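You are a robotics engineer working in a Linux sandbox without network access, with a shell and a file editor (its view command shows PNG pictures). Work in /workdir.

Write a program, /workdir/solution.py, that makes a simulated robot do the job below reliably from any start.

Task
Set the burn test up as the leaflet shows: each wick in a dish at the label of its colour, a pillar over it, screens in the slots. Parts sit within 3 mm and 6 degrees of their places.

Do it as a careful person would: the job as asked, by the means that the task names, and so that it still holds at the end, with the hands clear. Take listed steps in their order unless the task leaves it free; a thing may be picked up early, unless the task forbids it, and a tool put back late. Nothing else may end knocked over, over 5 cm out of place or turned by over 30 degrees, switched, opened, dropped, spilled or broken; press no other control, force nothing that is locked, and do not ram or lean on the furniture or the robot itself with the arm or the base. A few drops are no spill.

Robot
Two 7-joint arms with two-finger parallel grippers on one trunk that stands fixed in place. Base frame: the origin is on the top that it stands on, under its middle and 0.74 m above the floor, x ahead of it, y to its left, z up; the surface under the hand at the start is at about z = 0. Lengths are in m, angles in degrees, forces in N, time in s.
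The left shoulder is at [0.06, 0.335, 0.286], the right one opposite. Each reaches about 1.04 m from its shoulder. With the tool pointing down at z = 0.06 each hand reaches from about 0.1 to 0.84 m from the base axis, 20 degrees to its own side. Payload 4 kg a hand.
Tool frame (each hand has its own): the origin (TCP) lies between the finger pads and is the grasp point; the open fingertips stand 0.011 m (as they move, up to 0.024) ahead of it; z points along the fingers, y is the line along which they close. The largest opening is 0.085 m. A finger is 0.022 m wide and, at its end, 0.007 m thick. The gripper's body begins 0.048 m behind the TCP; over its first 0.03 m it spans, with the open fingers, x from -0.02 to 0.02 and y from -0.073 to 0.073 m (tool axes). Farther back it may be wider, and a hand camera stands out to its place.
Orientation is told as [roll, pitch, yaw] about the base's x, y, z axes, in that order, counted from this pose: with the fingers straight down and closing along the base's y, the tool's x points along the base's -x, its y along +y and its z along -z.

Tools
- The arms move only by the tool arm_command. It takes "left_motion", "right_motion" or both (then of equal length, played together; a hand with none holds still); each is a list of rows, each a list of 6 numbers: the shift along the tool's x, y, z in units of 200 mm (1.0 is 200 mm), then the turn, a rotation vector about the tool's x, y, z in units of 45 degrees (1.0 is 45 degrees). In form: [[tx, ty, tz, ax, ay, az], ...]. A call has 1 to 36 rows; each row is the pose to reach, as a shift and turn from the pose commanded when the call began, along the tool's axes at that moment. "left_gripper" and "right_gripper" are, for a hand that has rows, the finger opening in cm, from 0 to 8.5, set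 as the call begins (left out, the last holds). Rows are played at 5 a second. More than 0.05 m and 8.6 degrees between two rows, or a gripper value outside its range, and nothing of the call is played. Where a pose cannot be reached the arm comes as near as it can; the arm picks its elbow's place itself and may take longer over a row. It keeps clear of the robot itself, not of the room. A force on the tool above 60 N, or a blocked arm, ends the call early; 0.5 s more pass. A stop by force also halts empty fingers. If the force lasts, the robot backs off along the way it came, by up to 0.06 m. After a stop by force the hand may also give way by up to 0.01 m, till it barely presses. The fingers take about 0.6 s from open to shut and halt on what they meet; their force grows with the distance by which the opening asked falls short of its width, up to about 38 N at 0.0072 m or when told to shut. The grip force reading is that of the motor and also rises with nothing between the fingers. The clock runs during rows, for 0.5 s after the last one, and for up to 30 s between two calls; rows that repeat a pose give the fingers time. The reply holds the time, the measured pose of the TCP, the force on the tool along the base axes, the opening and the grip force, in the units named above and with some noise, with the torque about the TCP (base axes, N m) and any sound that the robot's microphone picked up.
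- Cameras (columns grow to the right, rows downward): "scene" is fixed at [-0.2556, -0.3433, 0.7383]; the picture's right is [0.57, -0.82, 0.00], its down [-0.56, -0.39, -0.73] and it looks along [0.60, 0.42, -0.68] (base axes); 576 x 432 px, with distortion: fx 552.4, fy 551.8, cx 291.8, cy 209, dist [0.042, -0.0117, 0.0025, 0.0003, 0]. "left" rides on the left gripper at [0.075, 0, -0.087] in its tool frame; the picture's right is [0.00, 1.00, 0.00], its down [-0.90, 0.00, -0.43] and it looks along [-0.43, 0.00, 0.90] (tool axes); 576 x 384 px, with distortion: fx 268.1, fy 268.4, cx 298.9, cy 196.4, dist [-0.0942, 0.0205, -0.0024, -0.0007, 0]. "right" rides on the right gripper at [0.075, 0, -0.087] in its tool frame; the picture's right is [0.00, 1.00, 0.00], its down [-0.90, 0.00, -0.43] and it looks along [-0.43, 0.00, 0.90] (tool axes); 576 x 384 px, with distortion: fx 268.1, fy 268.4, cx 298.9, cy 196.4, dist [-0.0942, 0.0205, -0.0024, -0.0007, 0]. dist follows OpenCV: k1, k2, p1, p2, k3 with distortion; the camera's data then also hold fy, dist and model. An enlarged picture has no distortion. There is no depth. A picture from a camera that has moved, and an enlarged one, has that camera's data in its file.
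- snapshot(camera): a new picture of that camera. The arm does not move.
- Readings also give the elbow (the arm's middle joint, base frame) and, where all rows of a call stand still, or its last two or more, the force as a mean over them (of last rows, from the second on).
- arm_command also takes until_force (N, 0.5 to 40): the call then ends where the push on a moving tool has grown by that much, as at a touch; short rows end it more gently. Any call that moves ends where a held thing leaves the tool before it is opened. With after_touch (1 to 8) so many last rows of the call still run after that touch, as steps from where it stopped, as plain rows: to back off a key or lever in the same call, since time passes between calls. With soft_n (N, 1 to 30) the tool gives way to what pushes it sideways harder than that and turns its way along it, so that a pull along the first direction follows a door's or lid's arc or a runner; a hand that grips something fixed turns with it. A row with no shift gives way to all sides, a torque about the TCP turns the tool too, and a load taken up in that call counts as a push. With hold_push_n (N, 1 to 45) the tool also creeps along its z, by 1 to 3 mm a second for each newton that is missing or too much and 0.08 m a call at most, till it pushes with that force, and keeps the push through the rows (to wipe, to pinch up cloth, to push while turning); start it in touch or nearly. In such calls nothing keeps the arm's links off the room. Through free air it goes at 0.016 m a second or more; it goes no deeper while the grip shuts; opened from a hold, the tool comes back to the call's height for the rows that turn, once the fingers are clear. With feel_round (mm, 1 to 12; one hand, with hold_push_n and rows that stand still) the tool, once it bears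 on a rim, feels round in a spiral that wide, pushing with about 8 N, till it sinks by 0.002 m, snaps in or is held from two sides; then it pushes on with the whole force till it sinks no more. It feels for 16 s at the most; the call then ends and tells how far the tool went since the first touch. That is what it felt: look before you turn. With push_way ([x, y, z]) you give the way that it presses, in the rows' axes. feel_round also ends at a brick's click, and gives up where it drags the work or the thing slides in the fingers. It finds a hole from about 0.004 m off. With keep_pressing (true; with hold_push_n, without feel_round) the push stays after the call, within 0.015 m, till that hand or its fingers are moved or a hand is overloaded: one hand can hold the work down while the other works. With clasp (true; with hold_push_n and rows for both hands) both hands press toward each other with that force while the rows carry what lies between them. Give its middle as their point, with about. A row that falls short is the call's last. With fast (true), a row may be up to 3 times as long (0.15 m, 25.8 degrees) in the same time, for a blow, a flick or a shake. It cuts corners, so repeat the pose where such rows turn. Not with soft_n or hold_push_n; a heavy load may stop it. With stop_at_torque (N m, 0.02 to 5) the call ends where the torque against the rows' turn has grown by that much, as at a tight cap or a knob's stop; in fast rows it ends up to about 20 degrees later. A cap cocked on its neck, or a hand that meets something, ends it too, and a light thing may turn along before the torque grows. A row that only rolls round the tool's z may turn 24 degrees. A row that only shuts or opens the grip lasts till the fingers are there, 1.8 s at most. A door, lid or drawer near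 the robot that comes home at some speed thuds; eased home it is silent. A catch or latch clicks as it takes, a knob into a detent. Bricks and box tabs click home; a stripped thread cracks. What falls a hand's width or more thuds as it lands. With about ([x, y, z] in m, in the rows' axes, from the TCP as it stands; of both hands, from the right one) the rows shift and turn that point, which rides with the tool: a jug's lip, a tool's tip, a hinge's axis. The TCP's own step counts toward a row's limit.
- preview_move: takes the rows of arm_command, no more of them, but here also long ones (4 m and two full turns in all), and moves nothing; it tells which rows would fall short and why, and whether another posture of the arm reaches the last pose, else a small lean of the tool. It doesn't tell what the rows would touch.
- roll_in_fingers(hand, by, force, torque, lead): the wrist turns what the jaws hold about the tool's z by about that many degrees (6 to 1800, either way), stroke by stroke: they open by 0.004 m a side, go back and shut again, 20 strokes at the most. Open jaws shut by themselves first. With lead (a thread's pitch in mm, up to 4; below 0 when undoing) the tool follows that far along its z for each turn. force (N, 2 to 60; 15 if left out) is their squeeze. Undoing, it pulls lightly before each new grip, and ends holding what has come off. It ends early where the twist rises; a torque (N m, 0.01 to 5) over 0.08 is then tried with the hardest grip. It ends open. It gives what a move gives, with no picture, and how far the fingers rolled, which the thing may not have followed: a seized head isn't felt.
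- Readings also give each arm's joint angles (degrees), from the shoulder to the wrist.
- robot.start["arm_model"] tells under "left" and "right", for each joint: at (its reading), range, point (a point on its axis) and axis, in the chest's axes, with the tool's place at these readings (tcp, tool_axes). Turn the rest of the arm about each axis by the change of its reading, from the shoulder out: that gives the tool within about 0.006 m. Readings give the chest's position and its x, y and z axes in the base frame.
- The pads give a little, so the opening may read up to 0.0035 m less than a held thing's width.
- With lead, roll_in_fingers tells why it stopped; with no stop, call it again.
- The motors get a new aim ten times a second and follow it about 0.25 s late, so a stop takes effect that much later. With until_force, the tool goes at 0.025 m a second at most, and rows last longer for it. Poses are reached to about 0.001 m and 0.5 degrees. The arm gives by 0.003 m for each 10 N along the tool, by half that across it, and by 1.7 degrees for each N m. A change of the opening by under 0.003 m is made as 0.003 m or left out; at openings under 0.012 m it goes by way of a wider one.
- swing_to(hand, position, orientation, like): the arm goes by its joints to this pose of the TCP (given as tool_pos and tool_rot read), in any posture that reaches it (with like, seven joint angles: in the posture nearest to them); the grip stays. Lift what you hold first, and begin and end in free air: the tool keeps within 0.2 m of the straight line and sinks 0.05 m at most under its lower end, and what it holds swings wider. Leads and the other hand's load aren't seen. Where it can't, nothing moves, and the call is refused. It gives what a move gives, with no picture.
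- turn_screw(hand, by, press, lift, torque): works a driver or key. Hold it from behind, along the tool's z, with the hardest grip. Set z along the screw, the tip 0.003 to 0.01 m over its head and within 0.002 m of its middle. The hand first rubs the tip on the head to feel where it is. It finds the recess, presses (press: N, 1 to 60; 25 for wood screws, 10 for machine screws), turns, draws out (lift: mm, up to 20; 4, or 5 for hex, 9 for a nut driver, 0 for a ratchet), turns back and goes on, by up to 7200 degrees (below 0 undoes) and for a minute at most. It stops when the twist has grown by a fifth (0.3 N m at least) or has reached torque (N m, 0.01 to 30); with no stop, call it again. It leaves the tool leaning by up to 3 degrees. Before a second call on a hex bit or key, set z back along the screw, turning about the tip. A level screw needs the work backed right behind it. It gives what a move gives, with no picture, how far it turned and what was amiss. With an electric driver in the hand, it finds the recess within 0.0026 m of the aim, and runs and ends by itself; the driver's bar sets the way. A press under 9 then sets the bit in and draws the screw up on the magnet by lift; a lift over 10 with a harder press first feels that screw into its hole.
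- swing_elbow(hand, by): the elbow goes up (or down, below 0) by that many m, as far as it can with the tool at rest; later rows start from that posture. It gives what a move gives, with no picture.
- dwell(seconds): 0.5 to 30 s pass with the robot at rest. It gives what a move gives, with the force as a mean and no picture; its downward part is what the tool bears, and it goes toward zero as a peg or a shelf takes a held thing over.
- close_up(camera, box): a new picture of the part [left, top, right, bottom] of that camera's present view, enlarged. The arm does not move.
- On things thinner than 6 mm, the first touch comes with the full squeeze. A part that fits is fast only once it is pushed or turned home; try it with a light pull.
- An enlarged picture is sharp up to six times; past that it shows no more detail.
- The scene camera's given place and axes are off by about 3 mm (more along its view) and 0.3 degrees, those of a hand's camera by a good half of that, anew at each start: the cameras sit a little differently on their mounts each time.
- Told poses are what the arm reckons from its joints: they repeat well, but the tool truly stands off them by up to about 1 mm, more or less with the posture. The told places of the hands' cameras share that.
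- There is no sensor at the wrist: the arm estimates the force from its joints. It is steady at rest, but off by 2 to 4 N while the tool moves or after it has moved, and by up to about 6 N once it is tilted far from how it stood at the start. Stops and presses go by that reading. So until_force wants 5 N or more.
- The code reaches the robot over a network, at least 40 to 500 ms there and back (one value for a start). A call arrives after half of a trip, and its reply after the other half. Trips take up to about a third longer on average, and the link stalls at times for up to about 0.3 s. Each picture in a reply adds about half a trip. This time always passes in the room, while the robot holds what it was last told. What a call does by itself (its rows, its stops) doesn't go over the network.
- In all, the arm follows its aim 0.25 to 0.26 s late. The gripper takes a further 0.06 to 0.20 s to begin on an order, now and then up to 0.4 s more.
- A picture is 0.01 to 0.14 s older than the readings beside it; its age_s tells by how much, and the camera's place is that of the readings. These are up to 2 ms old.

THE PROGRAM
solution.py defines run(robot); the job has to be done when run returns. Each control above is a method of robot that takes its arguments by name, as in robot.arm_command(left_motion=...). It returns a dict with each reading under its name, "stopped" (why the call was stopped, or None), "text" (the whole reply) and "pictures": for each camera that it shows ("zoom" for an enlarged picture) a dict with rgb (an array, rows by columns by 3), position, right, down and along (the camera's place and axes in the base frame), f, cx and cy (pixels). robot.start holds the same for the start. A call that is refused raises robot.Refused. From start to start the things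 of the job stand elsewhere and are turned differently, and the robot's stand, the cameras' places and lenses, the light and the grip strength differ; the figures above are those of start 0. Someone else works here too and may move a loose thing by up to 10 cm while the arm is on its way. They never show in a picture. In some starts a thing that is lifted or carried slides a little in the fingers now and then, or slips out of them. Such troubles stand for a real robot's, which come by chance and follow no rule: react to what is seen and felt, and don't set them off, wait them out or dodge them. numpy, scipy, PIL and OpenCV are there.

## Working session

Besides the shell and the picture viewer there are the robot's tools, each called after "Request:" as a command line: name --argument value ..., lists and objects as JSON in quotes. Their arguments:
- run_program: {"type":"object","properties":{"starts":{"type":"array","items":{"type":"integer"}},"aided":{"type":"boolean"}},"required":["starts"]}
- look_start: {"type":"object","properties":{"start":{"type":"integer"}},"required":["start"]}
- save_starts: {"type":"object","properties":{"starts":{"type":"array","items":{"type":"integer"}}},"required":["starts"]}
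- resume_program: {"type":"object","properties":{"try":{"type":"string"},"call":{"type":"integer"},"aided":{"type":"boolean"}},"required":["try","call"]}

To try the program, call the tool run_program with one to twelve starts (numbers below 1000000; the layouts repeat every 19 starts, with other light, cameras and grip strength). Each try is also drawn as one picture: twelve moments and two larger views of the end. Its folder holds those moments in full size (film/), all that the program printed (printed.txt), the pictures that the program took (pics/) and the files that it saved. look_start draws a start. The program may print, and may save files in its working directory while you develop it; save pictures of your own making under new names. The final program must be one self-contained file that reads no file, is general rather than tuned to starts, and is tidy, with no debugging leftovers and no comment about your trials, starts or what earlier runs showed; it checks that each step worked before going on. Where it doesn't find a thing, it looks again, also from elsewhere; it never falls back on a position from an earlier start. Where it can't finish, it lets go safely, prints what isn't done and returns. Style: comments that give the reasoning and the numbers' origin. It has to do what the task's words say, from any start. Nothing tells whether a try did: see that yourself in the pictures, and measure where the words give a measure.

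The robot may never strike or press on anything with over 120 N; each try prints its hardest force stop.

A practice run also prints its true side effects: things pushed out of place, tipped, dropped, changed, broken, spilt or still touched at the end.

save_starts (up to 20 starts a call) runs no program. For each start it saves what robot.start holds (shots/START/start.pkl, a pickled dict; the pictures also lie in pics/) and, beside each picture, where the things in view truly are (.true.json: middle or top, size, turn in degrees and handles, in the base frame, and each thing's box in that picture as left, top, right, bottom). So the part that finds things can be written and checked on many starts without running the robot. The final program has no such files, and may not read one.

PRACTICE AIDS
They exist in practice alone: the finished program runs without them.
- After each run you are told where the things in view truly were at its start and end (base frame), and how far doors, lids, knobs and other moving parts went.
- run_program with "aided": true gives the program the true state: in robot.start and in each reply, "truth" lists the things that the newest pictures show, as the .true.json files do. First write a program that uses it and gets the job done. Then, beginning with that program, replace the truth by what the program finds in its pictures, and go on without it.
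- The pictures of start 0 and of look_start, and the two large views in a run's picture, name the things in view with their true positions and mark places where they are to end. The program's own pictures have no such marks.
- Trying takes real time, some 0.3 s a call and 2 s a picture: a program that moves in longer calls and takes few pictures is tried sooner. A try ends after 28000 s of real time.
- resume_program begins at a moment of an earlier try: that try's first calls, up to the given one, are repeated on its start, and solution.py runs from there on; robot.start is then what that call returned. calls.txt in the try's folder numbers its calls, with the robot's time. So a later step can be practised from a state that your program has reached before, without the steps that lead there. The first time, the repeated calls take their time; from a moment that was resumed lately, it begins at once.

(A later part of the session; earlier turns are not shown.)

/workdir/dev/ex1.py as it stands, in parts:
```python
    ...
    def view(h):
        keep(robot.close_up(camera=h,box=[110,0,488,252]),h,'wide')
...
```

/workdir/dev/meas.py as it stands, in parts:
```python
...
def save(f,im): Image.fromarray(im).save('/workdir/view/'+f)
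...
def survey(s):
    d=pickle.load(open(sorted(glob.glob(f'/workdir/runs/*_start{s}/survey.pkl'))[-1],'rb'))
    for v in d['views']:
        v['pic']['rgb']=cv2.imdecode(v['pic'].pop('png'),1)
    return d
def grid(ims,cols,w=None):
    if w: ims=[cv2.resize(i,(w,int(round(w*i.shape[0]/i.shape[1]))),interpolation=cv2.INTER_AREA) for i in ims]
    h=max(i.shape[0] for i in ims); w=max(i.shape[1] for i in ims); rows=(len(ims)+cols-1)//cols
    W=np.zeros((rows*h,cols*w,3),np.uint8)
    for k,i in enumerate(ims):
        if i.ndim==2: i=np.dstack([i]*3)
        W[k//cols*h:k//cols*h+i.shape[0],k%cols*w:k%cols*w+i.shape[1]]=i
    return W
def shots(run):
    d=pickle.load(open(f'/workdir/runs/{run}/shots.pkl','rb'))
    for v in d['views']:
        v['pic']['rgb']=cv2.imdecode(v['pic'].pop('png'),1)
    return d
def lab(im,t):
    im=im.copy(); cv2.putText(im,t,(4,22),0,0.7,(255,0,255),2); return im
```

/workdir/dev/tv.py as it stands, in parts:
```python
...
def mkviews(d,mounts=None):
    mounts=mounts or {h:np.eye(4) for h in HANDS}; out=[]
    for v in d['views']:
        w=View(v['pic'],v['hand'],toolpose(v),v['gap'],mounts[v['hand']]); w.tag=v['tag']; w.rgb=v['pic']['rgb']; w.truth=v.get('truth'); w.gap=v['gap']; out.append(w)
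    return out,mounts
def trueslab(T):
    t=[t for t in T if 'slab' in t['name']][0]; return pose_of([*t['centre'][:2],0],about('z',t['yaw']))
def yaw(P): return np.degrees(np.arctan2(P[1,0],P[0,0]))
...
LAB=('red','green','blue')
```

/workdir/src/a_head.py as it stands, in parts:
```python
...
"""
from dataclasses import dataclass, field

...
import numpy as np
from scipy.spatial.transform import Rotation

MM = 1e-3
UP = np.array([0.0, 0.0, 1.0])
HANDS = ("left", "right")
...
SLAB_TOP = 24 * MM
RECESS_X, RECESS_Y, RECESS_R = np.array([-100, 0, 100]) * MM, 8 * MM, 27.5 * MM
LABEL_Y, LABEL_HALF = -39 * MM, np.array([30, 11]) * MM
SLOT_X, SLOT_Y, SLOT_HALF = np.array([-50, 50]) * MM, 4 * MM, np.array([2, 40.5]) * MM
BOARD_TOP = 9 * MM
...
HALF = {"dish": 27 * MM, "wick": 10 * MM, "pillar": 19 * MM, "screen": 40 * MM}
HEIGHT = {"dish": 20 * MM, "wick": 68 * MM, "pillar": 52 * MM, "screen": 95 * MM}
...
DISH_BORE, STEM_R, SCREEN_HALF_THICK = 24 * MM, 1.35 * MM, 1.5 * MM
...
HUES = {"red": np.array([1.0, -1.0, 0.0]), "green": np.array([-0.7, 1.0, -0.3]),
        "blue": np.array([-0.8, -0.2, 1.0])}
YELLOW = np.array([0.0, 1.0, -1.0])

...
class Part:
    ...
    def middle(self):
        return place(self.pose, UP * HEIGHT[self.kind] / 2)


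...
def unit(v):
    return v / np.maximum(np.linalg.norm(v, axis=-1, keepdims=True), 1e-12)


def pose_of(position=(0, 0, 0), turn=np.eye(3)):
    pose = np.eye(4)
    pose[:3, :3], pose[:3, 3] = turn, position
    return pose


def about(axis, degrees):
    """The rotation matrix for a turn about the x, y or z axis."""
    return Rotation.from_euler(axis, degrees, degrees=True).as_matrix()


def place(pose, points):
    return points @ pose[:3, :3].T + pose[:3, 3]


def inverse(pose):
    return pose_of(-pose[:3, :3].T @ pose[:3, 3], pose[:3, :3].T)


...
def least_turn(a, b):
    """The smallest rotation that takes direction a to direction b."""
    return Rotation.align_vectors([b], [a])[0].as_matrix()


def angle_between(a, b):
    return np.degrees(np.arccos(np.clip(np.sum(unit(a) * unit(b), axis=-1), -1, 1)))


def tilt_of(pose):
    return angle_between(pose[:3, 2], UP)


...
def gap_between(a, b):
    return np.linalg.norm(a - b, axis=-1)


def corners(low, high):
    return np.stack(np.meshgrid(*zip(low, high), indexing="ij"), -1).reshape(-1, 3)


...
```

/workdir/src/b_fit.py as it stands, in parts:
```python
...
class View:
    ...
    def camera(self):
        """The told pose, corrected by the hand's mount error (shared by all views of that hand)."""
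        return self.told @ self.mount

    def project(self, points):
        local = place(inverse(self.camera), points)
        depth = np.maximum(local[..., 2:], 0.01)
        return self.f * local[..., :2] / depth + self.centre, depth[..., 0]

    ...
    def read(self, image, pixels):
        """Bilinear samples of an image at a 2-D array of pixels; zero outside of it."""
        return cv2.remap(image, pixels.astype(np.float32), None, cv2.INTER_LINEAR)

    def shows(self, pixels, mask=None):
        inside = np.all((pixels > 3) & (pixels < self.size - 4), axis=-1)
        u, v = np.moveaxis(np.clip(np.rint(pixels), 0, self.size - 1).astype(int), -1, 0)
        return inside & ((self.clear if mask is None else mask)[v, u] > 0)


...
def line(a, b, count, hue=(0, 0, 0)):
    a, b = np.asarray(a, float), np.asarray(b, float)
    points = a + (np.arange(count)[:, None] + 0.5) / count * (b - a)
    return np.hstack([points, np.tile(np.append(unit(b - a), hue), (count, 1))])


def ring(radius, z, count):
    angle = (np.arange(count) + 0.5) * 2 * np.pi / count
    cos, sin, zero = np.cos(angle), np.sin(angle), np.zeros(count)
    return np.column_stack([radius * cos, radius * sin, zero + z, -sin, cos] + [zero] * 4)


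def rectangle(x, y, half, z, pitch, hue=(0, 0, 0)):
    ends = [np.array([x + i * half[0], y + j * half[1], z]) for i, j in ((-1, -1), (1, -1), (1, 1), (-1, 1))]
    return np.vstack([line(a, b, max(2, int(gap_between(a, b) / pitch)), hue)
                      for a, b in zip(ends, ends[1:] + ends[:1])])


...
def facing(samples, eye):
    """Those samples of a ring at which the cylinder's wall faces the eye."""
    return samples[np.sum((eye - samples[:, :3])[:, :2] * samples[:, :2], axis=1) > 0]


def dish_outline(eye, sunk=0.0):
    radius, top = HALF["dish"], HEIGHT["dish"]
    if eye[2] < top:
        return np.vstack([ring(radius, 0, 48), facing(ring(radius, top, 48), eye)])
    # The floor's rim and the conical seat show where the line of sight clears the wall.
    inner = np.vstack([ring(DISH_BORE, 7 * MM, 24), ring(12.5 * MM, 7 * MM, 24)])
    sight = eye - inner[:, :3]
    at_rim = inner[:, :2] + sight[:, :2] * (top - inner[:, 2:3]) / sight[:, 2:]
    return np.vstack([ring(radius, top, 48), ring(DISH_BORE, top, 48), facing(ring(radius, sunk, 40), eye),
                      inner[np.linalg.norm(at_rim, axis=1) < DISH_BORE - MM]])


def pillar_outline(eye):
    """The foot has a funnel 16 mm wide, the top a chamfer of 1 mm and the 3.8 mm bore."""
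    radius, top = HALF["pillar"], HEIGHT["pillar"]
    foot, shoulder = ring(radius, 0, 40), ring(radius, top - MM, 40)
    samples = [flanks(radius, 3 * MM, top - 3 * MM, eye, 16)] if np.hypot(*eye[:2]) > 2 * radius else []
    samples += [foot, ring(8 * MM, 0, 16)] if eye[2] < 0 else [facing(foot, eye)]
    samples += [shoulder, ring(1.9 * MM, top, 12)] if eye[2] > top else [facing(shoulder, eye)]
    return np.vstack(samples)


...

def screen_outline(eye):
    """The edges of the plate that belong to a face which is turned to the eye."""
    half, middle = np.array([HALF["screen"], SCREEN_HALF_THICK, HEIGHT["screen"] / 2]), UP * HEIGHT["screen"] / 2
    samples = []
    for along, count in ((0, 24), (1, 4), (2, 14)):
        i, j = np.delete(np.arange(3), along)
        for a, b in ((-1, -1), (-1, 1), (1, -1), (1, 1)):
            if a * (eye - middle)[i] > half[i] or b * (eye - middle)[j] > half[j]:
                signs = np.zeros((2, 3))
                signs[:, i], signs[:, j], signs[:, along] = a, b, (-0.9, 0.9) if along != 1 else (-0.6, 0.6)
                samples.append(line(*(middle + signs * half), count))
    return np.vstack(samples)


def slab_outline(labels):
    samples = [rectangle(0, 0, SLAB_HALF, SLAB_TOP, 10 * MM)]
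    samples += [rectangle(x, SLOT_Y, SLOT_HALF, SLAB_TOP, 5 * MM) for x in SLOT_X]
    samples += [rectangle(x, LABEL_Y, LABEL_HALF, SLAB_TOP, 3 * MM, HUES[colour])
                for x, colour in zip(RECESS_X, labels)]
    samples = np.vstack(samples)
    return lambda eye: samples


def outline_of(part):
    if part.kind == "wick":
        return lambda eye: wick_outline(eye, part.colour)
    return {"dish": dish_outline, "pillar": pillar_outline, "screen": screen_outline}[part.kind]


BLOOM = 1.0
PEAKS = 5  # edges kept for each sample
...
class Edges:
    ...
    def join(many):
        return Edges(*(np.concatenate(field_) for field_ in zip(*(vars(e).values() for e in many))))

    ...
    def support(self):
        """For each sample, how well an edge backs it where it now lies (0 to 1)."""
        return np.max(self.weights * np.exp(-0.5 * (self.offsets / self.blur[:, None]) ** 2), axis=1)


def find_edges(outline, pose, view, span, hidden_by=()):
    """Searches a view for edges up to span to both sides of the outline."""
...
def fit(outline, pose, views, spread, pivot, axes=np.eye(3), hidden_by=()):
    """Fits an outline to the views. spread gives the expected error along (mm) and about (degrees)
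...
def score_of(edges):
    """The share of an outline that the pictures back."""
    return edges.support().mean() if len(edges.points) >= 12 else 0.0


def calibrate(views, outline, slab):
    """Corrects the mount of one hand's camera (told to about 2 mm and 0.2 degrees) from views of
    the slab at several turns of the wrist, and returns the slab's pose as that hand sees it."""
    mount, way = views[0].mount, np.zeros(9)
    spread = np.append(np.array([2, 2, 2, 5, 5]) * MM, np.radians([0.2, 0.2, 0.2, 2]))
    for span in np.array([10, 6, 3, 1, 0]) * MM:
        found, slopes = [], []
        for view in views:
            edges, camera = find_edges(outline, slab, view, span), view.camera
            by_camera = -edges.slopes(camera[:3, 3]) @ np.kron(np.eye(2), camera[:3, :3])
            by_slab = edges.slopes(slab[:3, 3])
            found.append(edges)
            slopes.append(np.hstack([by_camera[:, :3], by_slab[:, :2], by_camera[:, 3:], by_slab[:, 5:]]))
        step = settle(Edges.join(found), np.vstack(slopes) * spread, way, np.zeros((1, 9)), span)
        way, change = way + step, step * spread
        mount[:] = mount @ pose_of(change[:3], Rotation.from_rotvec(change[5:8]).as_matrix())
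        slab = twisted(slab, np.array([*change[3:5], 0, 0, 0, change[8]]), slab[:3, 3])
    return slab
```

```bash
cd /workdir && sed -i 's/^BLOOM = 1.0$/BLOOM = 1.1  # leaves the labels and slots their true size in the pictures/' src/b_fit.py && sed -i 's/np.array(\[2, 40.5\])/np.array([2.1, 40.6])/; s/27.5 \* MM/27.6 * MM/' src/a_head.py && sed -i 's/np.array(\[2, 2, 2, 5, 5\]) \* MM/np.array([2, 2, 3, 5, 5]) * MM/' src/b_fit.py && cat >> dev/tv.py <<'E'
def calib(s):
    d=survey(s); V,M=mkviews(d); S=trueslab(d['truth']); P={}
    for h in HANDS: P[h]=calibrate([v for v in V if v.hand==h and v.tag in('cal','wide')],slab_outline(LAB),S)
    return d,V,M,P
KIND={'drip dish':'dish','wick':'wick','pillar':'pillar','draught':'screen'}
def trueparts(T):
    out=[]
    for t in T:
        for k,kind in KIND.items():
            if k in t['name']:
                R=about('z',t['yaw']) if kind=='screen' else np.eye(3)
                p=Part(kind,pose_of(np.array(t['centre'])-UP*HEIGHT[kind]/2,R),t['name'].split()[0] if kind=='wick' else ''); p.t=t; out.append(p)
    return out
def crop(view,outline,pose,size=400,pad=1.25,hidden_by=()):
    s=outline(place(inverse(pose),view.camera[:3,3])); uv=view.project(place(pose,s[:,:3]))[0]
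    c=(uv.min(0)+uv.max(0))/2; r=max((uv.max(0)-uv.min(0)).max()/2*pad,20); k=size/2/r
    A=np.array([[k,0,size/2-k*c[0]],[0,k,size/2-k*c[1]]]); im=cv2.warpAffine(view.rgb,A,(size,size),flags=cv2.INTER_CUBIC)
    e=find_edges(outline,pose,view,0,hidden_by)
    if len(e.points):
        for p,s in zip(view.project(e.points)[0],e.support()): cv2.circle(im,tuple(np.rint((A[:,:2]@p+A[:,2])*8).astype(int)),9,(0,255,255) if s>0.5 else (255,0,255),-1,cv2.LINE_AA,3)
    return im
E
cat > /tmp/a.py <<'E'
exec(open('dev/tv.py').read())
_,_,M,P=calib(5); ims=[]
for run,sel in (('011_start5',[0,1,2,3,4,5,10,12,13,15,17,18,28,29,31,34,60,61]),('010_start5',[66,68])):
  V,_=mkviews(shots(run),M)
  for i in sel:
    v=V[i]; kind={'dis':'dish','wic':'wick','pil':'pillar','scr':'screen'}[v.tag[:3]]
    p=min([p for p in trueparts(v.truth) if p.kind==kind],key=lambda p:gap_between(p.middle[:2],v.tool[:2,3])); o=outline_of(p)
    t=time.time(); Q,e=fit(o,p.pose,[v],[2,2,2,3,3,1],p.middle); q=Part(kind,Q)
    print(i,v.tag,((q.middle-p.middle)*1000).round(1),'tilt %.1f'%tilt_of(Q),p.t['tilt'],'score %.2f'%score_of(e),len(e.points),'%.2fs'%(time.time()-t))
    ims.append(lab(crop(v,o,Q,380),f'{i} {v.tag}'))
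save('a.png',grid(ims,5))
E
python3 /tmp/a.py
```

```text
0 dish hover [ 0.   0.1 -0.5] tilt 0.3 0 score 0.81 148 0.01s
1 dish above [-1.  -0.5 -0.6] tilt 0.2 0 score 0.78 133 0.01s
2 dish down [-0.3 -0.9 -0.8] tilt 6.0 7 score 0.76 134 0.01s
3 dish open [-0.1 -0.3 -0.3] tilt 0.2 0 score 0.72 147 0.01s
4 dish left [-0.1 -0.4 -0.4] tilt 0.3 0 score 0.70 146 0.01s
5 dish hover [-0.1 -1.  -0.8] tilt 0.4 0 score 0.68 147 0.01s
10 wick hover [ 0.6 -0.4 -0.4] tilt 1.2 0 score 0.88 86 0.01s
12 wick grip [ 0.5 -0.1 -0.1] tilt 1.4 0 score 0.88 52 0.00s
13 wick high [-0.6 -0.2 -0.2] tilt 0.2 0 score 0.86 51 0.00s
15 wick above z [-0.3 -0.9  0.1] tilt 0.6 0 score 0.73 42 0.00s
17 wick open [-0.  -1.3 -0.1] tilt 0.1 0 score 0.79 78 0.01s
18 wick left [ 0.3 -0.9 -0.3] tilt 0.9 0 score 0.83 86 0.01s
28 pil hover [-1.2  0.7 -1.1] tilt 0.3 0 score 0.91 100 0.01s
29 pil high [-0.9  0.5 -0.2] tilt 0.4 0 score 0.89 74 0.01s
31 pil half [-1.7  0.8 -0.6] tilt 0.6 0 score 0.84 73 0.01s
34 pil left [-1.4  0.9 -0.5] tilt 0.4 0 score 0.86 101 0.01s
60 scr open [-1.4  2.1  0.1] tilt 3.4 4 score 0.76 112 0.01s
61 scr left [ 0.8  0.6 -0.2] tilt 1.1 4 score 0.45 84 0.01s
66 scr hover [ 0.  -0.5 -0.3] tilt 1.7 2 score 0.81 68 0.01s
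68 scr grip [2.2 0.1 0. ] tilt 1.2 1 score 0.53 43 0.01s
```

View /workdir/view/a.png

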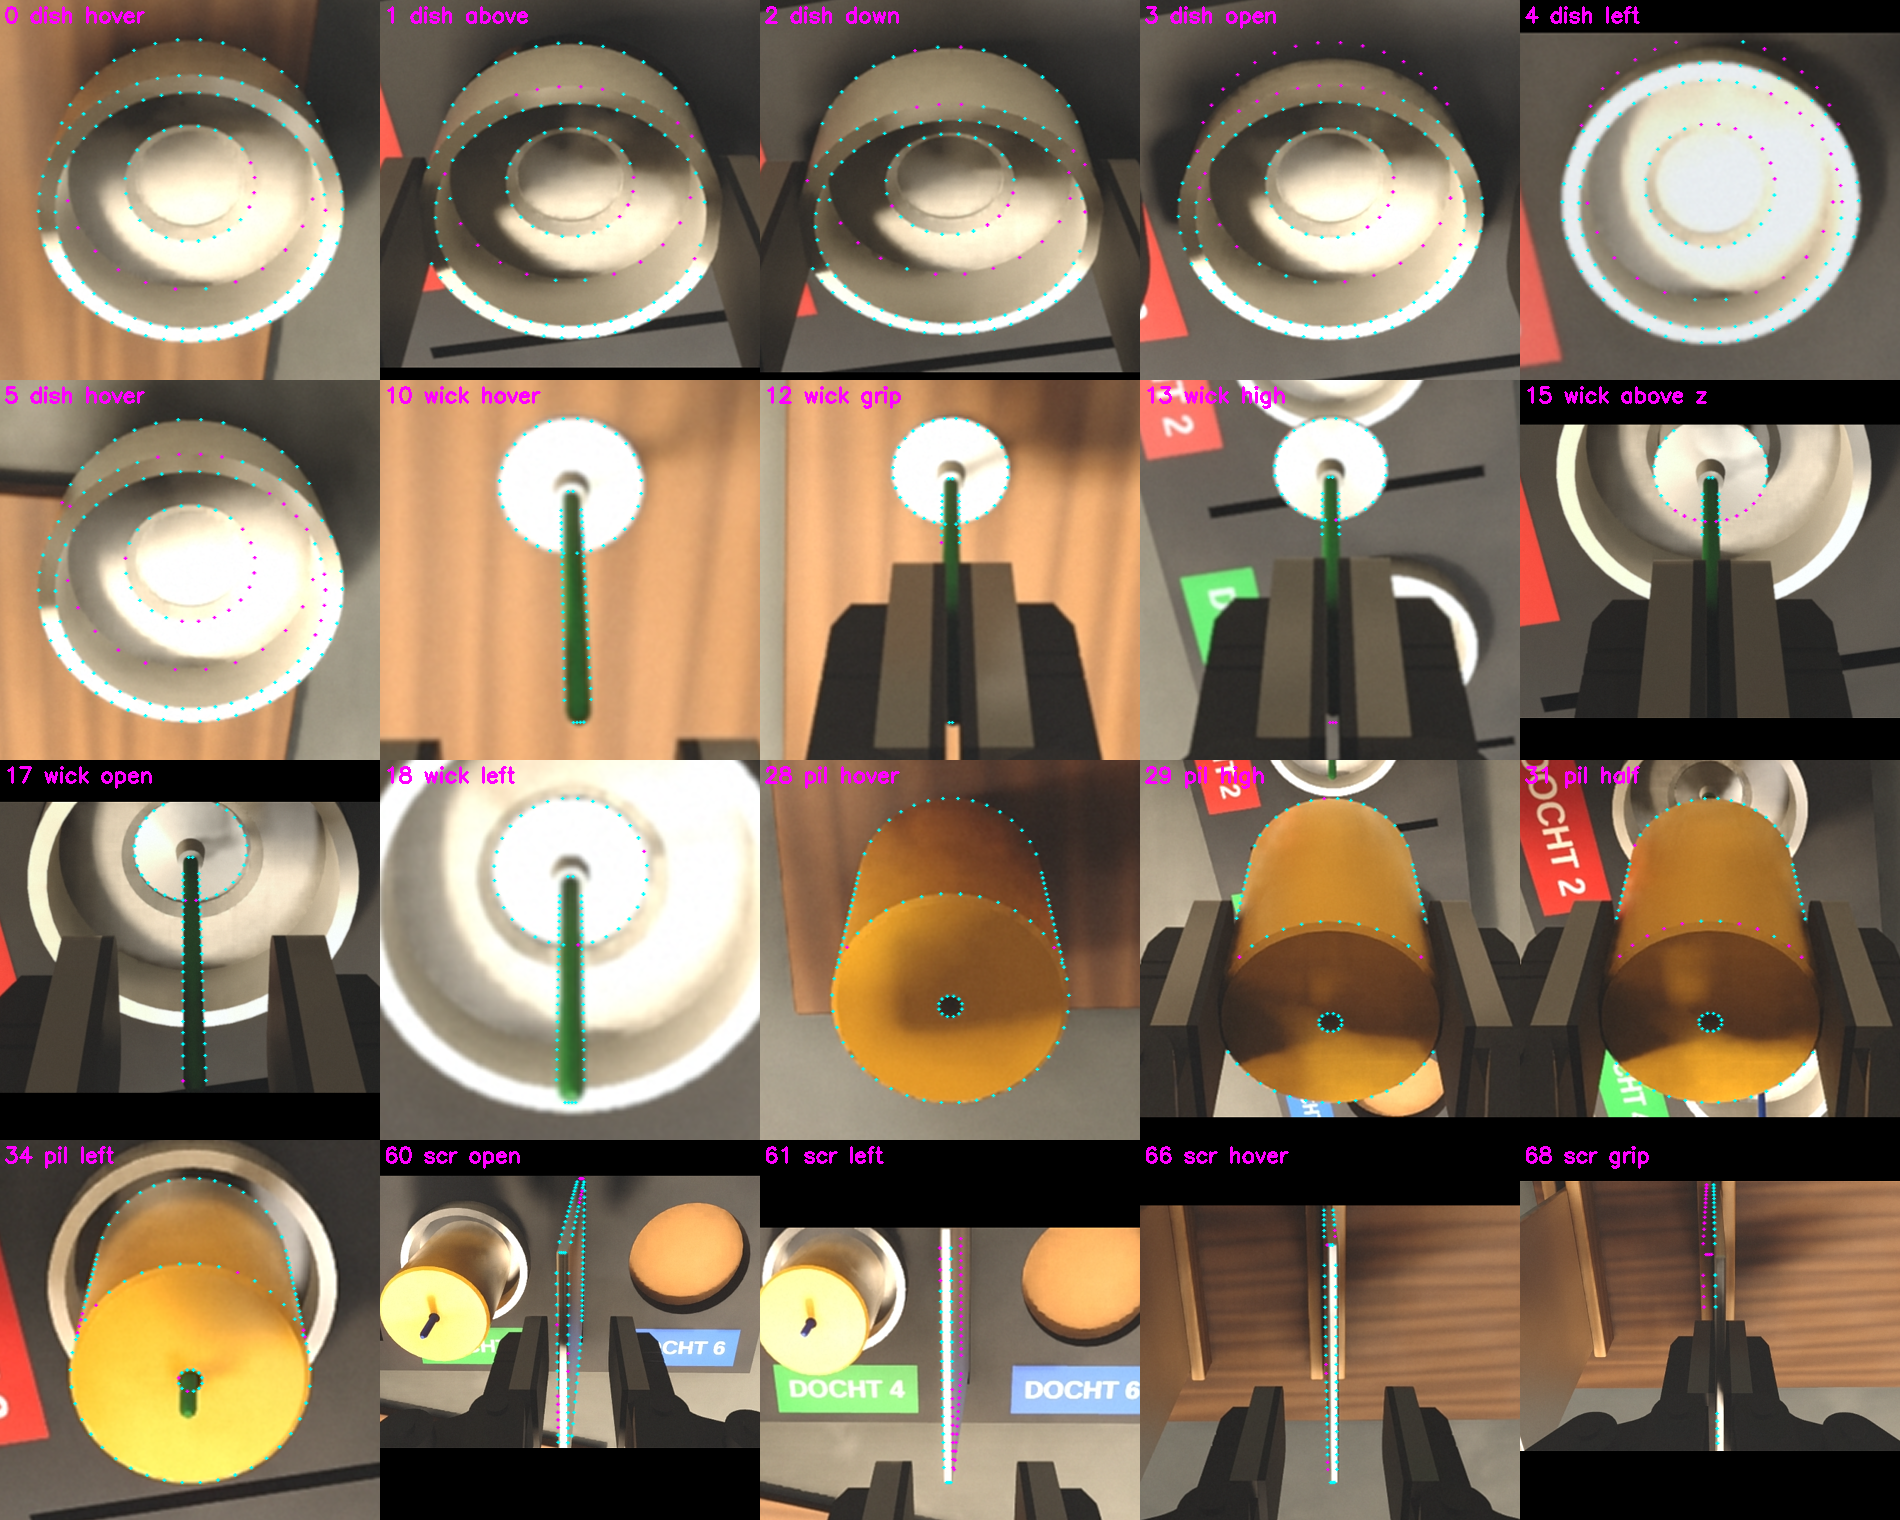

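```bash
cd /workdir && cat > /tmp/a.py <<'E'
exec(open('dev/tv.py').read())
def balanced(v):
    L=v.log; c=L-L.mean(2,keepdims=True); flat=np.abs(c).max(2)<0.22
    return L-np.median(L[flat&(v.clear>0)],0)
ims=[]
for s,idx in ((0,(2,8)),(1,(2,9)),(4,(3,9)),(10,(4,8)),(15,(0,9)),(6,(4,8))):
    d=survey(s); V,M=mkviews(d); V=[v for v in V if v.tag=='wide']
    for i in idx:
        v=V[i]; L=balanced(v); g=lambda a,lo,hi:np.clip((a-lo)/(hi-lo)*255,0,255).astype(np.uint8)
        if i<6: ims+=[v.rgb,g(L.min(2),-0.3,0.7),np.dstack([g(L@HUES[c],0,1) for c in LAB])]
        else: ims+=[v.rgb,g(L[...,1]-L[...,2],0,1.2),g(L[...,1]-L[...,2]-0.7*(L[...,0]-L[...,1]),-0.3,0.7)]
save('a.png',grid(ims,6,330))
E
python3 /tmp/a.py
```

```text
(no output)
```

View /workdir/view/a.png

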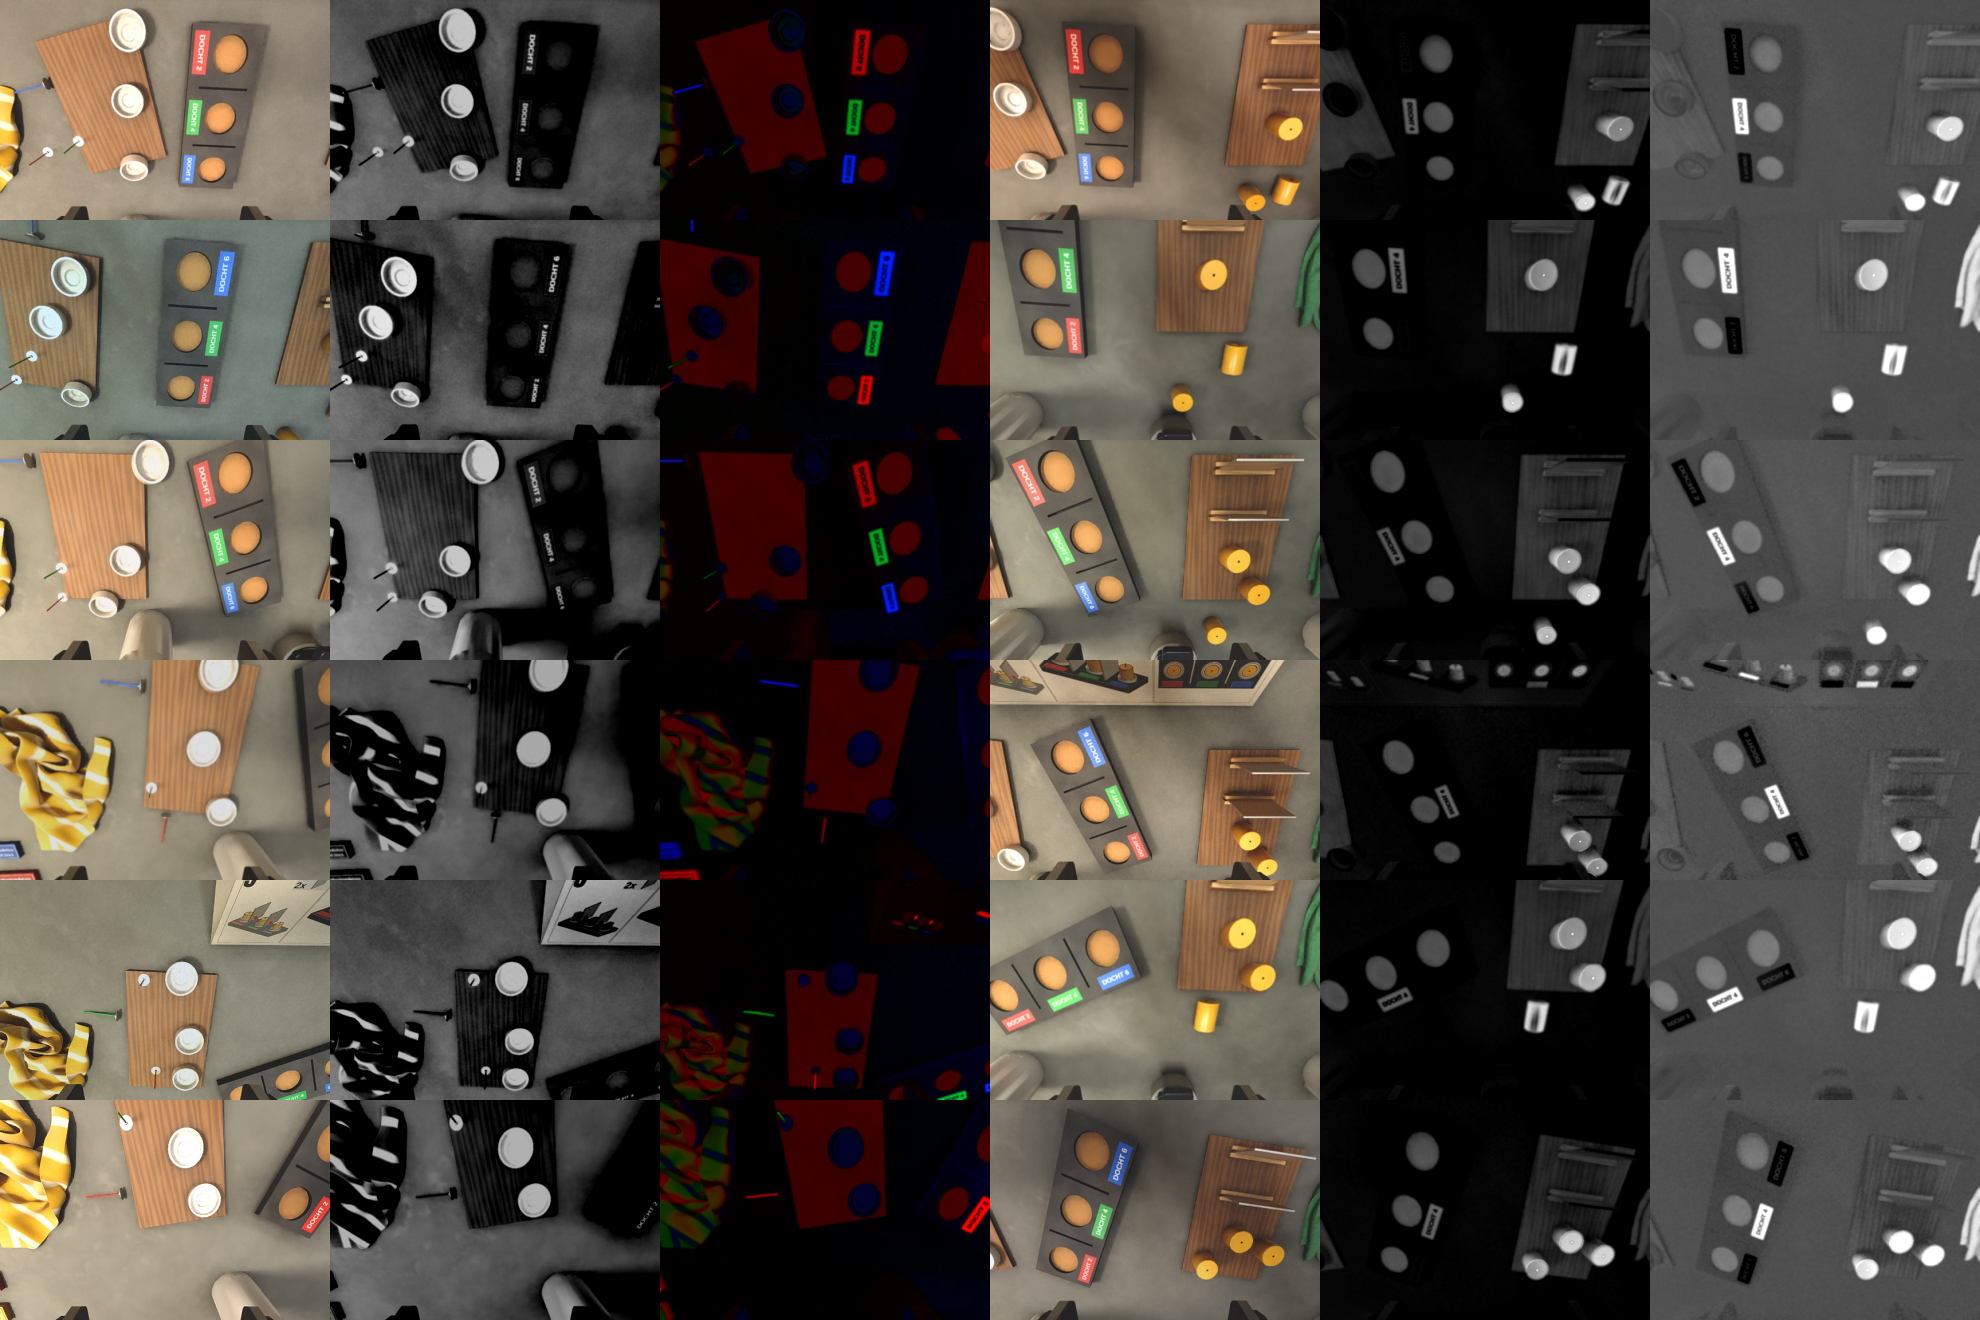

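```bash
cd /workdir && python3 - <<'E'
s=open('src/b_fit.py').read()
s=s.replace('''    # The floor's rim and the conical seat show where the line of sight clears the wall.
    inner = np.vstack([ring(DISH_BORE, 7 * MM, 24), ring(12.5 * MM, 7 * MM, 24)])
    sight = eye - inner[:, :3]
    at_rim = inner[:, :2] + sight[:, :2] * (top - inner[:, 2:3]) / sight[:, 2:]
''','''    # The conical seat in the floor shows where the line of sight clears the wall.
    seat = ring(12.5 * MM, 7 * MM, 24)
    sight = eye - seat[:, :3]
    at_rim = seat[:, :2] + sight[:, :2] * (top - seat[:, 2:3]) / sight[:, 2:]
''').replace("inner[np.linalg.norm(at_rim","seat[np.linalg.norm(at_rim")
s=s.replace('''    samples += [shoulder, ring(1.9 * MM, top, 12)] if eye[2] > top else [facing(shoulder, eye)]
''','''    if eye[2] > top:
        samples += [facing(shoulder, -eye), facing(ring(radius - MM, top, 40), eye), ring(1.9 * MM, top, 12)]
    else:
        samples += [facing(shoulder, eye)]
''')
old=s[s.index("def screen_outline"):s.index("def slab_outline")]
new='''def screen_outline(eye):
    """The faces mirror their surroundings, but the top edge shines. Of the upright edges those
    count that belong to a face which is turned to the eye."""
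    half, top = np.array([HALF["screen"], SCREEN_HALF_THICK]), HEIGHT["screen"]
    samples = [rectangle(0, 0, half, top, 3 * MM, WHITE)]
    for corner in corners_2d(half):
        if np.any(np.sign(corner) * eye[:2] > half):
            samples.append(line([*corner, 20 * MM], [*corner, top - 3 * MM], 10))
    return np.vstack(samples)


'''
s=s.replace(old,new)
s=s.replace('''    ends = [np.array([x + i * half[0], y + j * half[1], z]) for i, j in ((-1, -1), (1, -1), (1, 1), (-1, 1))]
    return np.vstack([line(a, b, max(2, int(''','''    ends = [np.array([x + dx, y + dy, z]) for dx, dy in corners_2d(half)]
    return np.vstack([line(a, b, max(4, int(''')
open('src/b_fit.py','w').write(s)
s=open('src/a_head.py').read()
s=s.replace('''YELLOW = np.array([0.0, 1.0, -1.0])''','''YELLOW = np.array([-0.5, 1.5, -1.0])
WHITE = np.full(3, 1 / 3)''')
s=s.replace('''def corners(low, high):''','''def corners_2d(half):
    return np.array([(-1, -1), (1, -1), (1, 1), (-1, 1)]) * half


def corners(low, high):''')
s=s.replace("from scipy.spatial","from scipy import ndimage\nfrom scipy.spatial").replace("from dataclasses import dataclass, field","import itertools\nfrom dataclasses import dataclass")
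open('src/a_head.py','w').write(s)
E
cat > src/c_find.py <<'E'


# ---------------------------------------------------------------------------------------------
# Finding the things in the survey pictures
# ---------------------------------------------------------------------------------------------
# Plans of the table: cell [row, column] lies at x = PLAN_X + row * CELL, y = PLAN_Y + column * CELL.
CELL, PLAN_X, PLAN_Y, PLAN_SHAPE = 2 * MM, -0.02, -0.46, (350, 640)


def cell_point(row, column, z):
    return np.stack(np.broadcast_arrays(PLAN_X + row * CELL, PLAN_Y + column * CELL, z), -1)


def cell_of(points):
    index = np.rint((points[..., :2] - [PLAN_X, PLAN_Y]) / CELL).astype(int)
    return np.clip(index[..., 0], 0, PLAN_SHAPE[0] - 1), np.clip(index[..., 1], 0, PLAN_SHAPE[1] - 1)


def balanced(view):
    """Log colours with the table at zero: it is grey and fills most of a survey picture."""
    greyish = np.abs(view.log - view.log.mean(axis=2, keepdims=True)).max(axis=2) < 0.22
    return view.log - np.median(view.log[greyish & (view.clear > 0)], axis=0)


def plan_of(views, cues, z):
    """The mean of one cue picture per view on the plane at height z. What really lies at that
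    height falls on the same cells from all views; the rest is smeared out."""
    total, count = 0, 0
    for view, cue in zip(views, cues):
        lens = np.array([[view.f, 0, view.centre[0]], [0, view.f, view.centre[1]], [0, 0, 1]])
        cells = np.array([[0, CELL, PLAN_X], [CELL, 0, PLAN_Y], [0, 0, z], [0, 0, 1]])
        seen = view.clear.astype(np.float32)[..., None]
        both = cv2.warpPerspective(np.dstack([cue, np.ones_like(seen)]).astype(np.float32) * seen,
                                   lens @ inverse(view.camera)[:3] @ cells, PLAN_SHAPE[::-1],
                                   flags=cv2.INTER_LINEAR | cv2.WARP_INVERSE_MAP)
        total, count = total + both[..., :-1], count + both[..., -1:]
    return total / np.maximum(count, 2)


def blobs(plan, z, radius, most):
    """The middles of the most marked patches of about that radius in a plan."""
    size = radius / CELL
    marked = cv2.GaussianBlur(plan, (0, 0), 0.5 * size) - cv2.GaussianBlur(plan, (0, 0), 1.2 * size)
    rows, columns = np.nonzero((marked == ndimage.maximum_filter(marked, int(1.5 * size))) & (marked > 0.05))
    best = np.argsort(-marked[rows, columns])[:most]
    return cell_point(rows[best], columns[best], z)


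def thin(cue, level):
    """0 to 1 where a cue stands out by level in a line of under 11 pixels."""
    ridge = cv2.morphologyEx(cue.astype(np.float32), cv2.MORPH_TOPHAT, np.ones((11, 11), np.uint8))
    return cv2.dilate(np.clip(ridge / level - 0.4, 0, 1), np.ones((3, 3), np.uint8))


def streaks(volume, heights, shortest, longest):
    """Middle and direction of each straight run of marked cells in a stack of plans."""
    labels, _ = ndimage.label(volume > 0.55, np.ones((3, 3, 3)))
    for index, box in enumerate(ndimage.find_objects(labels), 1):
        level, row, column = (cells + part.start for cells, part in zip(np.nonzero(labels[box] == index), box))
        if len(level) < 10:
            continue
        points, weights = cell_point(row, column, heights[level]), volume[level, row, column] - 0.5
        middle = np.average(points, axis=0, weights=weights)
        variance, axes = np.linalg.eigh(np.cov(points.T, aweights=weights))
        if shortest < np.sqrt(12 * variance[2]) < longest and variance[1] < 0.4 * variance[2]:
            yield middle, axes[:, 2]


def views_of(point, views):
    """The views that show a point; those of one hand if it has three, as the arms differ by 1 mm."""
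    showing = [view for view in views if view.shows(view.project(point)[0])]
    own = max(([view for view in showing if view.hand == hand] for hand in HANDS), key=len)
    return own if len(own) >= 3 else showing


def find_slab(views):
    """The slab's pose and the colours of its labels from -x to +x, or None."""
    colours = [balanced(view) for view in views]
    plans = plan_of(views, [np.clip(c @ np.array(list(HUES.values())).T - 0.3, 0, 0.4) / 0.4 for c in colours], SLAB_TOP)
    spots = {colour: blobs(plans[..., i].copy(), SLAB_TOP, 15 * MM, 8) for i, colour in enumerate(HUES)}
    best, best_score = None, 0.45
    for labels in itertools.permutations(HUES):
        for first, middle, last in itertools.product(*(spots[colour] for colour in labels)):
            # A blob may lie anywhere along its 60 mm label.
            if abs(gap_between(first, last) - 0.2) > 0.05 or gap_between((first + last) / 2, middle) > 0.04:
                continue
            along = unit(last - first)
            turn = np.column_stack([along, np.cross(UP, along), UP])
            pose = pose_of((first + middle + last) / 3 - turn @ [0, LABEL_Y, SLAB_TOP], turn)
            pose, edges = fit(slab_outline(labels), pose, views_of(middle, views), (12, 4, 0, 0, 0, 2), pose[:3, 3], turn)
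            if score_of(edges) > best_score:
                best, best_score = (pose, labels), score_of(edges)
    return best


def posed(kind, middle, axis, colour=""):
    return Part(kind, pose_of(middle - axis * HEIGHT[kind] / 2, least_turn(UP, axis)), colour)


def guesses(kind, views):
    """Rough poses in which parts of a kind may lie, each with the spread of its error."""
    colours = [balanced(view) for view in views]
    if kind == "dish":
        plan = plan_of(views, [np.clip(c.min(axis=2), 0, 0.5) / 0.5 for c in colours], 24 * MM)[..., 0]
        for spot in blobs(plan, 18 * MM, HALF[kind], 10):
            yield posed(kind, spot, UP), (5, 5, 5, 12, 12, 0)
    elif kind == "pillar":
        plan = plan_of(views, [np.clip(c @ YELLOW - 0.25, 0, 0.35) / 0.35 for c in colours], 35 * MM)[..., 0]
        for spot in blobs(plan, 0, HALF[kind], 12):
            for axis in (UP, -UP):
                yield posed(kind, spot + UP * 30 * MM, axis), (6, 6, 5, 3, 3, 0)
            for heading in range(0, 360, 30):
                yield posed(kind, spot + UP * 22 * MM, about("z", heading)[:, 0]), (6, 6, 4, 3, 3, 10)
    elif kind == "wick":
        heights = np.arange(2, 92, 4) * MM
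        cues = [np.dstack([thin(c @ hue, 0.2) for hue in HUES.values()]) for c in colours]
        volume = np.stack([plan_of(views, cues, z) for z in heights])
        for i, colour in enumerate(HUES):
            for middle, axis in streaks(volume[..., i], heights, 25 * MM, 100 * MM):
                for sign in (1, -1):
                    yield posed(kind, middle - sign * axis * 3 * MM, sign * axis, colour), (6, 6, 6, 7, 7, 7)
    else:
        top = np.array([BOARD_TOP + HEIGHT[kind]])
        plan = plan_of(views, [thin(c.min(axis=2), 0.25) for c in colours], top[0])
        for middle, axis in streaks(np.moveaxis(plan, 2, 0), top, 45 * MM, 110 * MM):
            turn = np.column_stack([axis, np.cross(UP, axis), UP])
            yield Part(kind, pose_of(middle - UP * HEIGHT[kind], turn)), (4, 4, 2, 1, 1, 2)


def evidence(part, edges):
    """The share of a part's outline that the pictures back. The stem or the shining edge must be
    backed by itself, as well as the rest."""
    if len(edges.points) < 12:
        return 0.0
    support = edges.support()
    groups = [support[which].mean() for which in (edges.tinted, ~edges.tinted) if which.sum() >= 6]
    return min(groups) if part.kind == "wick" else support.mean()


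def find_parts(kind, views):
    """All parts of a kind that the views show, the surest first."""
    found = []
    for part, spread in guesses(kind, views):
        showing = views_of(part.middle, views)
        if len(showing) >= 2:
            part.pose, edges = fit(outline_of(part), part.pose, showing, spread, part.middle)
            found.append((evidence(part, edges), part))
    return sorted(found, key=lambda entry: -entry[0])
E
cat > /tmp/a.py <<'E'
exec(open('dev/tv.py').read())
kinds=sys.argv[1].split(',')
for s in range(19):
    d,V,M,P=calib(s); W=[v for v in V if v.tag=='wide']; TP=trueparts(d['truth'])
    for kind in kinds:
        t=time.time()
        if kind=='slab':
            V0,_=mkviews(d); r=find_slab([v for v in V0 if v.tag=='wide' and v.hand=='left']); S=trueslab(d['truth'])
            print(s,r and (((r[0]-S)[:2,3]*1000).round(1),round((yaw(r[0])-yaw(S)+180)%360-180,1),r[1]),round(time.time()-t,1)); continue
        F=find_parts(kind,W); kept=[]
        for sc,p in F:
            same=[k for k in kept if gap_between(k[1].middle,p.middle)<0.02]
            if same:
                if angle_between(same[0][1].pose[:3,2],p.pose[:3,2])>60 and not same[0][2]: same[0][2].append(sc)
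            else: kept.append((sc,p,[]))
        o=[]
        for sc,p,alt in kept[:4]:
            q=min([q for q in TP if q.kind==kind],key=lambda q:gap_between(q.middle,p.middle)); e=gap_between(q.middle,p.middle)*1000
            o.append('%.2f%s '%(sc,'/%.2f'%alt[0] if alt else '')+('e%.1f t%d/%d'%(e,round(tilt_of(p.pose)),q.t['tilt']) if e<15 else 'FALSE(%d,%d,%d)'%tuple(p.middle*1000)))
        print(s,kind,' | '.join(o),'%.1fs'%(time.time()-t))
E
python3 /tmp/a.py slab; python3 /tmp/a.py dish; python3 /tmp/a.py screen
```

```text
0 (array([-1.2,  0.8]), np.float64(0.2), ('red', 'green', 'blue')) 0.8
1 (array([ 1.2, -2.1]), np.float64(0.3), ('red', 'green', 'blue')) 0.7
2 (array([0.1, 2.7]), np.float64(0.3), ('red', 'green', 'blue')) 0.2
3 (array([-0.5,  3.9]), np.float64(0.1), ('red', 'green', 'blue')) 0.3
4 (array([1.2, 3.3]), np.float64(-0.3), ('red', 'green', 'blue')) 0.8
5 (array([ 3.9, -1.6]), np.float64(-0.3), ('red', 'green', 'blue')) 0.7
6 (array([-3.3,  0.6]), np.float64(0.2), ('red', 'green', 'blue')) 0.8
7 (array([1.2, 3. ]), np.float64(0.1), ('red', 'green', 'blue')) 0.7
8 (array([ 2.8, -1.2]), np.float64(-0.0), ('red', 'green', 'blue')) 0.6
9 (array([ 2.6, -1.3]), np.float64(0.3), ('red', 'green', 'blue')) 0.9
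10 (array([-1. , -2.1]), np.float64(0.4), ('red', 'green', 'blue')) 0.9
11 (array([ 1.1, -0.2]), np.float64(-0.0), ('red', 'green', 'blue')) 0.9
12 (array([ 1.4, -0.4]), np.float64(0.2), ('red', 'green', 'blue')) 0.6
13 (array([-0.6, -3.2]), np.float64(-0.1), ('red', 'green', 'blue')) 1.0
14 (array([-0.9,  0. ]), np.float64(0.0), ('red', 'green', 'blue')) 0.6
15 (array([1.1, 0.3]), np.float64(0.1), ('red', 'green', 'blue')) 0.7
16 (array([2.2, 2.5]), np.float64(0.4), ('red', 'green', 'blue')) 1.1
17 (array([1. , 0.6]), np.float64(0.0), ('red', 'green', 'blue')) 0.8
18 (array([-1.3,  0.9]), np.float64(0.4), ('red', 'green', 'blue')) 0.4
0 dish 0.74 e0.7 t1/0 | 0.69 e0.9 t0/0 | 0.64 e0.9 t20/20 | 0.23 FALSE(594,152,13) 0.5s
1 dish 0.71 e0.4 t1/0 | 0.71 e0.7 t21/21 | 0.69 e1.0 t0/0 | 0.31 FALSE(398,715,12) 0.5s
2 dish 0.70 e0.4 t0/0 | 0.61 e0.6 t0/0 | 0.61 e0.7 t1/0 | 0.29 FALSE(309,-463,16) 0.5s
3 dish 0.69 e0.5 t14/15 | 0.63 e1.0 t13/13 | 0.63 e0.5 t0/0 | 0.23 FALSE(589,173,15) 0.5s
4 dish 0.62 e1.1 t16/16 | 0.54 e0.6 t0/0 | 0.52 e0.9 t17/17 | 0.20 FALSE(441,-22,13) 0.5s
5 dish 0.69 e0.8 t1/0 | 0.63 e0.4 t0/0 | 0.56 e0.3 t1/0 | 0.25 FALSE(555,-122,18) 0.5s
6 dish 0.51 e1.8 t1/15 | 0.49 e3.7 t2/0 | 0.49 e3.1 t1/0 | 0.25 FALSE(579,198,20) 0.5s
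7 dish 0.56 e0.7 t1/0 | 0.50 e0.6 t1/0 | 0.49 e0.8 t1/0 | 0.34 FALSE(183,741,8) 0.5s
8 dish 0.70 e1.1 t16/17 | 0.65 e0.9 t0/0 | 0.65 e1.6 t19/19 | 0.24 FALSE(535,34,13) 0.5s
9 dish 0.72 e1.7 t0/0 | 0.71 e2.3 t0/0 | 0.67 e1.7 t0/0 | 0.31 FALSE(382,780,15) 0.5s
10 dish 0.56 e0.8 t1/0 | 0.55 e0.5 t1/0 | 0.52 e1.1 t1/0 | 0.25 FALSE(516,-17,19) 0.5s
11 dish 0.73 e0.9 t0/0 | 0.67 e1.2 t1/0 | 0.67 e1.3 t1/0 | 0.20 FALSE(585,403,17) 0.5s
12 dish 0.67 e0.7 t0/0 | 0.67 e0.4 t1/0 | 0.57 e1.9 t18/22 | 0.26 FALSE(304,551,11) 0.5s
13 dish 0.73 e1.3 t13/14 | 0.68 e1.1 t0/0 | 0.67 e0.9 t1/0 | 0.26 FALSE(583,-8,19) 0.5s
14 dish 0.57 e1.0 t12/13 | 0.49 e0.7 t0/0 | 0.46 e0.8 t0/0 | 0.27 FALSE(379,777,15) 0.5s
15 dish 0.65 e0.4 t1/0 | 0.64 e0.7 t0/0 | 0.51 e1.9 t8/0 | 0.26 FALSE(186,737,13) 0.5s
16 dish 0.78 e1.1 t0/0 | 0.78 e1.0 t0/0 | 0.72 e0.9 t14/15 | 0.24 FALSE(312,603,18) 0.5s
17 dish 0.66 e0.9 t0/0 | 0.59 e0.9 t1/0 | 0.59 e0.8 t1/0 | 0.25 FALSE(575,57,19) 0.5s
18 dish 0.70 e0.5 t0/0 | 0.70 e0.5 t1/0 | 0.66 e0.8 t16/15 | 0.28 FALSE(307,554,11) 0.5s
0 screen 0.84 e1.1 t1/2 | 0.74 e1.2 t1/2 | 0.23 FALSE(415,629,56) | 0.22 FALSE(584,-34,56) 0.4s
1 screen 0.74 e0.7 t1/2 | 0.66 e0.9 t1/2 | 0.26 FALSE(406,696,57) | 0.24 FALSE(340,691,58) 0.4s
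2 screen 0.76 e1.2 t1/2 | 0.65 e2.3 t1/2 | 0.25 FALSE(413,587,56) | 0.19 FALSE(363,567,57) 0.4s
3 screen 0.82 e0.9 t1/2 | 0.75 e1.3 t1/2 0.4s
4 screen 0.79 e0.6 t1/2 | 0.71 e0.7 t1/2 | 0.33 FALSE(492,29,56) | 0.20 FALSE(326,682,56) 0.4s
5 screen 0.78 e1.2 t1/2 | 0.74 e1.7 t1/2 0.4s
6 screen 0.70 e1.2 t1/2 | 0.69 e1.7 t1/2 | 0.23 FALSE(409,698,55) | 0.21 FALSE(353,680,57) 0.4s
7 screen 0.77 e1.3 t1/2 | 0.70 e1.8 t1/2 | 0.27 FALSE(559,303,56) | 0.21 FALSE(405,697,56) 0.4s
8 screen 0.83 e1.2 t1/2 | 0.74 e1.0 t1/2 0.4s
9 screen 0.76 e1.7 t1/2 | 0.74 e1.0 t1/2 | 0.26 FALSE(413,663,55) 0.4s
10 screen 0.79 e1.6 t1/2 | 0.73 e1.6 t1/2 | 0.36 FALSE(500,4,57) | 0.22 FALSE(244,646,55) 0.4s
11 screen 0.80 e1.2 t1/2 | 0.72 e1.2 t1/2 | 0.28 FALSE(409,696,55) 0.4s
12 screen 0.81 e0.7 t1/2 | 0.70 e0.9 t2/2 | 0.24 FALSE(413,630,56) | 0.22 FALSE(358,613,56) 0.4s
13 screen 0.74 e1.8 t1/2 | 0.63 e2.1 t2/2 | 0.24 FALSE(410,695,55) | 0.21 FALSE(364,680,57) 0.4s
14 screen 0.76 e1.3 t1/2 | 0.69 e1.4 t1/2 | 0.25 FALSE(412,662,55) 0.4s
15 screen 0.80 e1.1 t1/2 | 0.73 e1.3 t1/2 | 0.21 FALSE(364,683,56) 0.4s
16 screen 0.68 e0.7 t1/2 | 0.62 e0.5 t1/2 | 0.23 FALSE(340,-302,56) | 0.22 FALSE(411,662,55) 0.4s
17 screen 0.75 e1.0 t1/2 | 0.74 e0.9 t1/2 | 0.24 FALSE(367,703,56) | 0.20 FALSE(308,694,57) 0.4s
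18 screen 0.82 e0.9 t1/2 | 0.75 e1.4 t1/2 | 0.26 FALSE(414,628,56) | 0.21 FALSE(312,597,54) 0.4s
```

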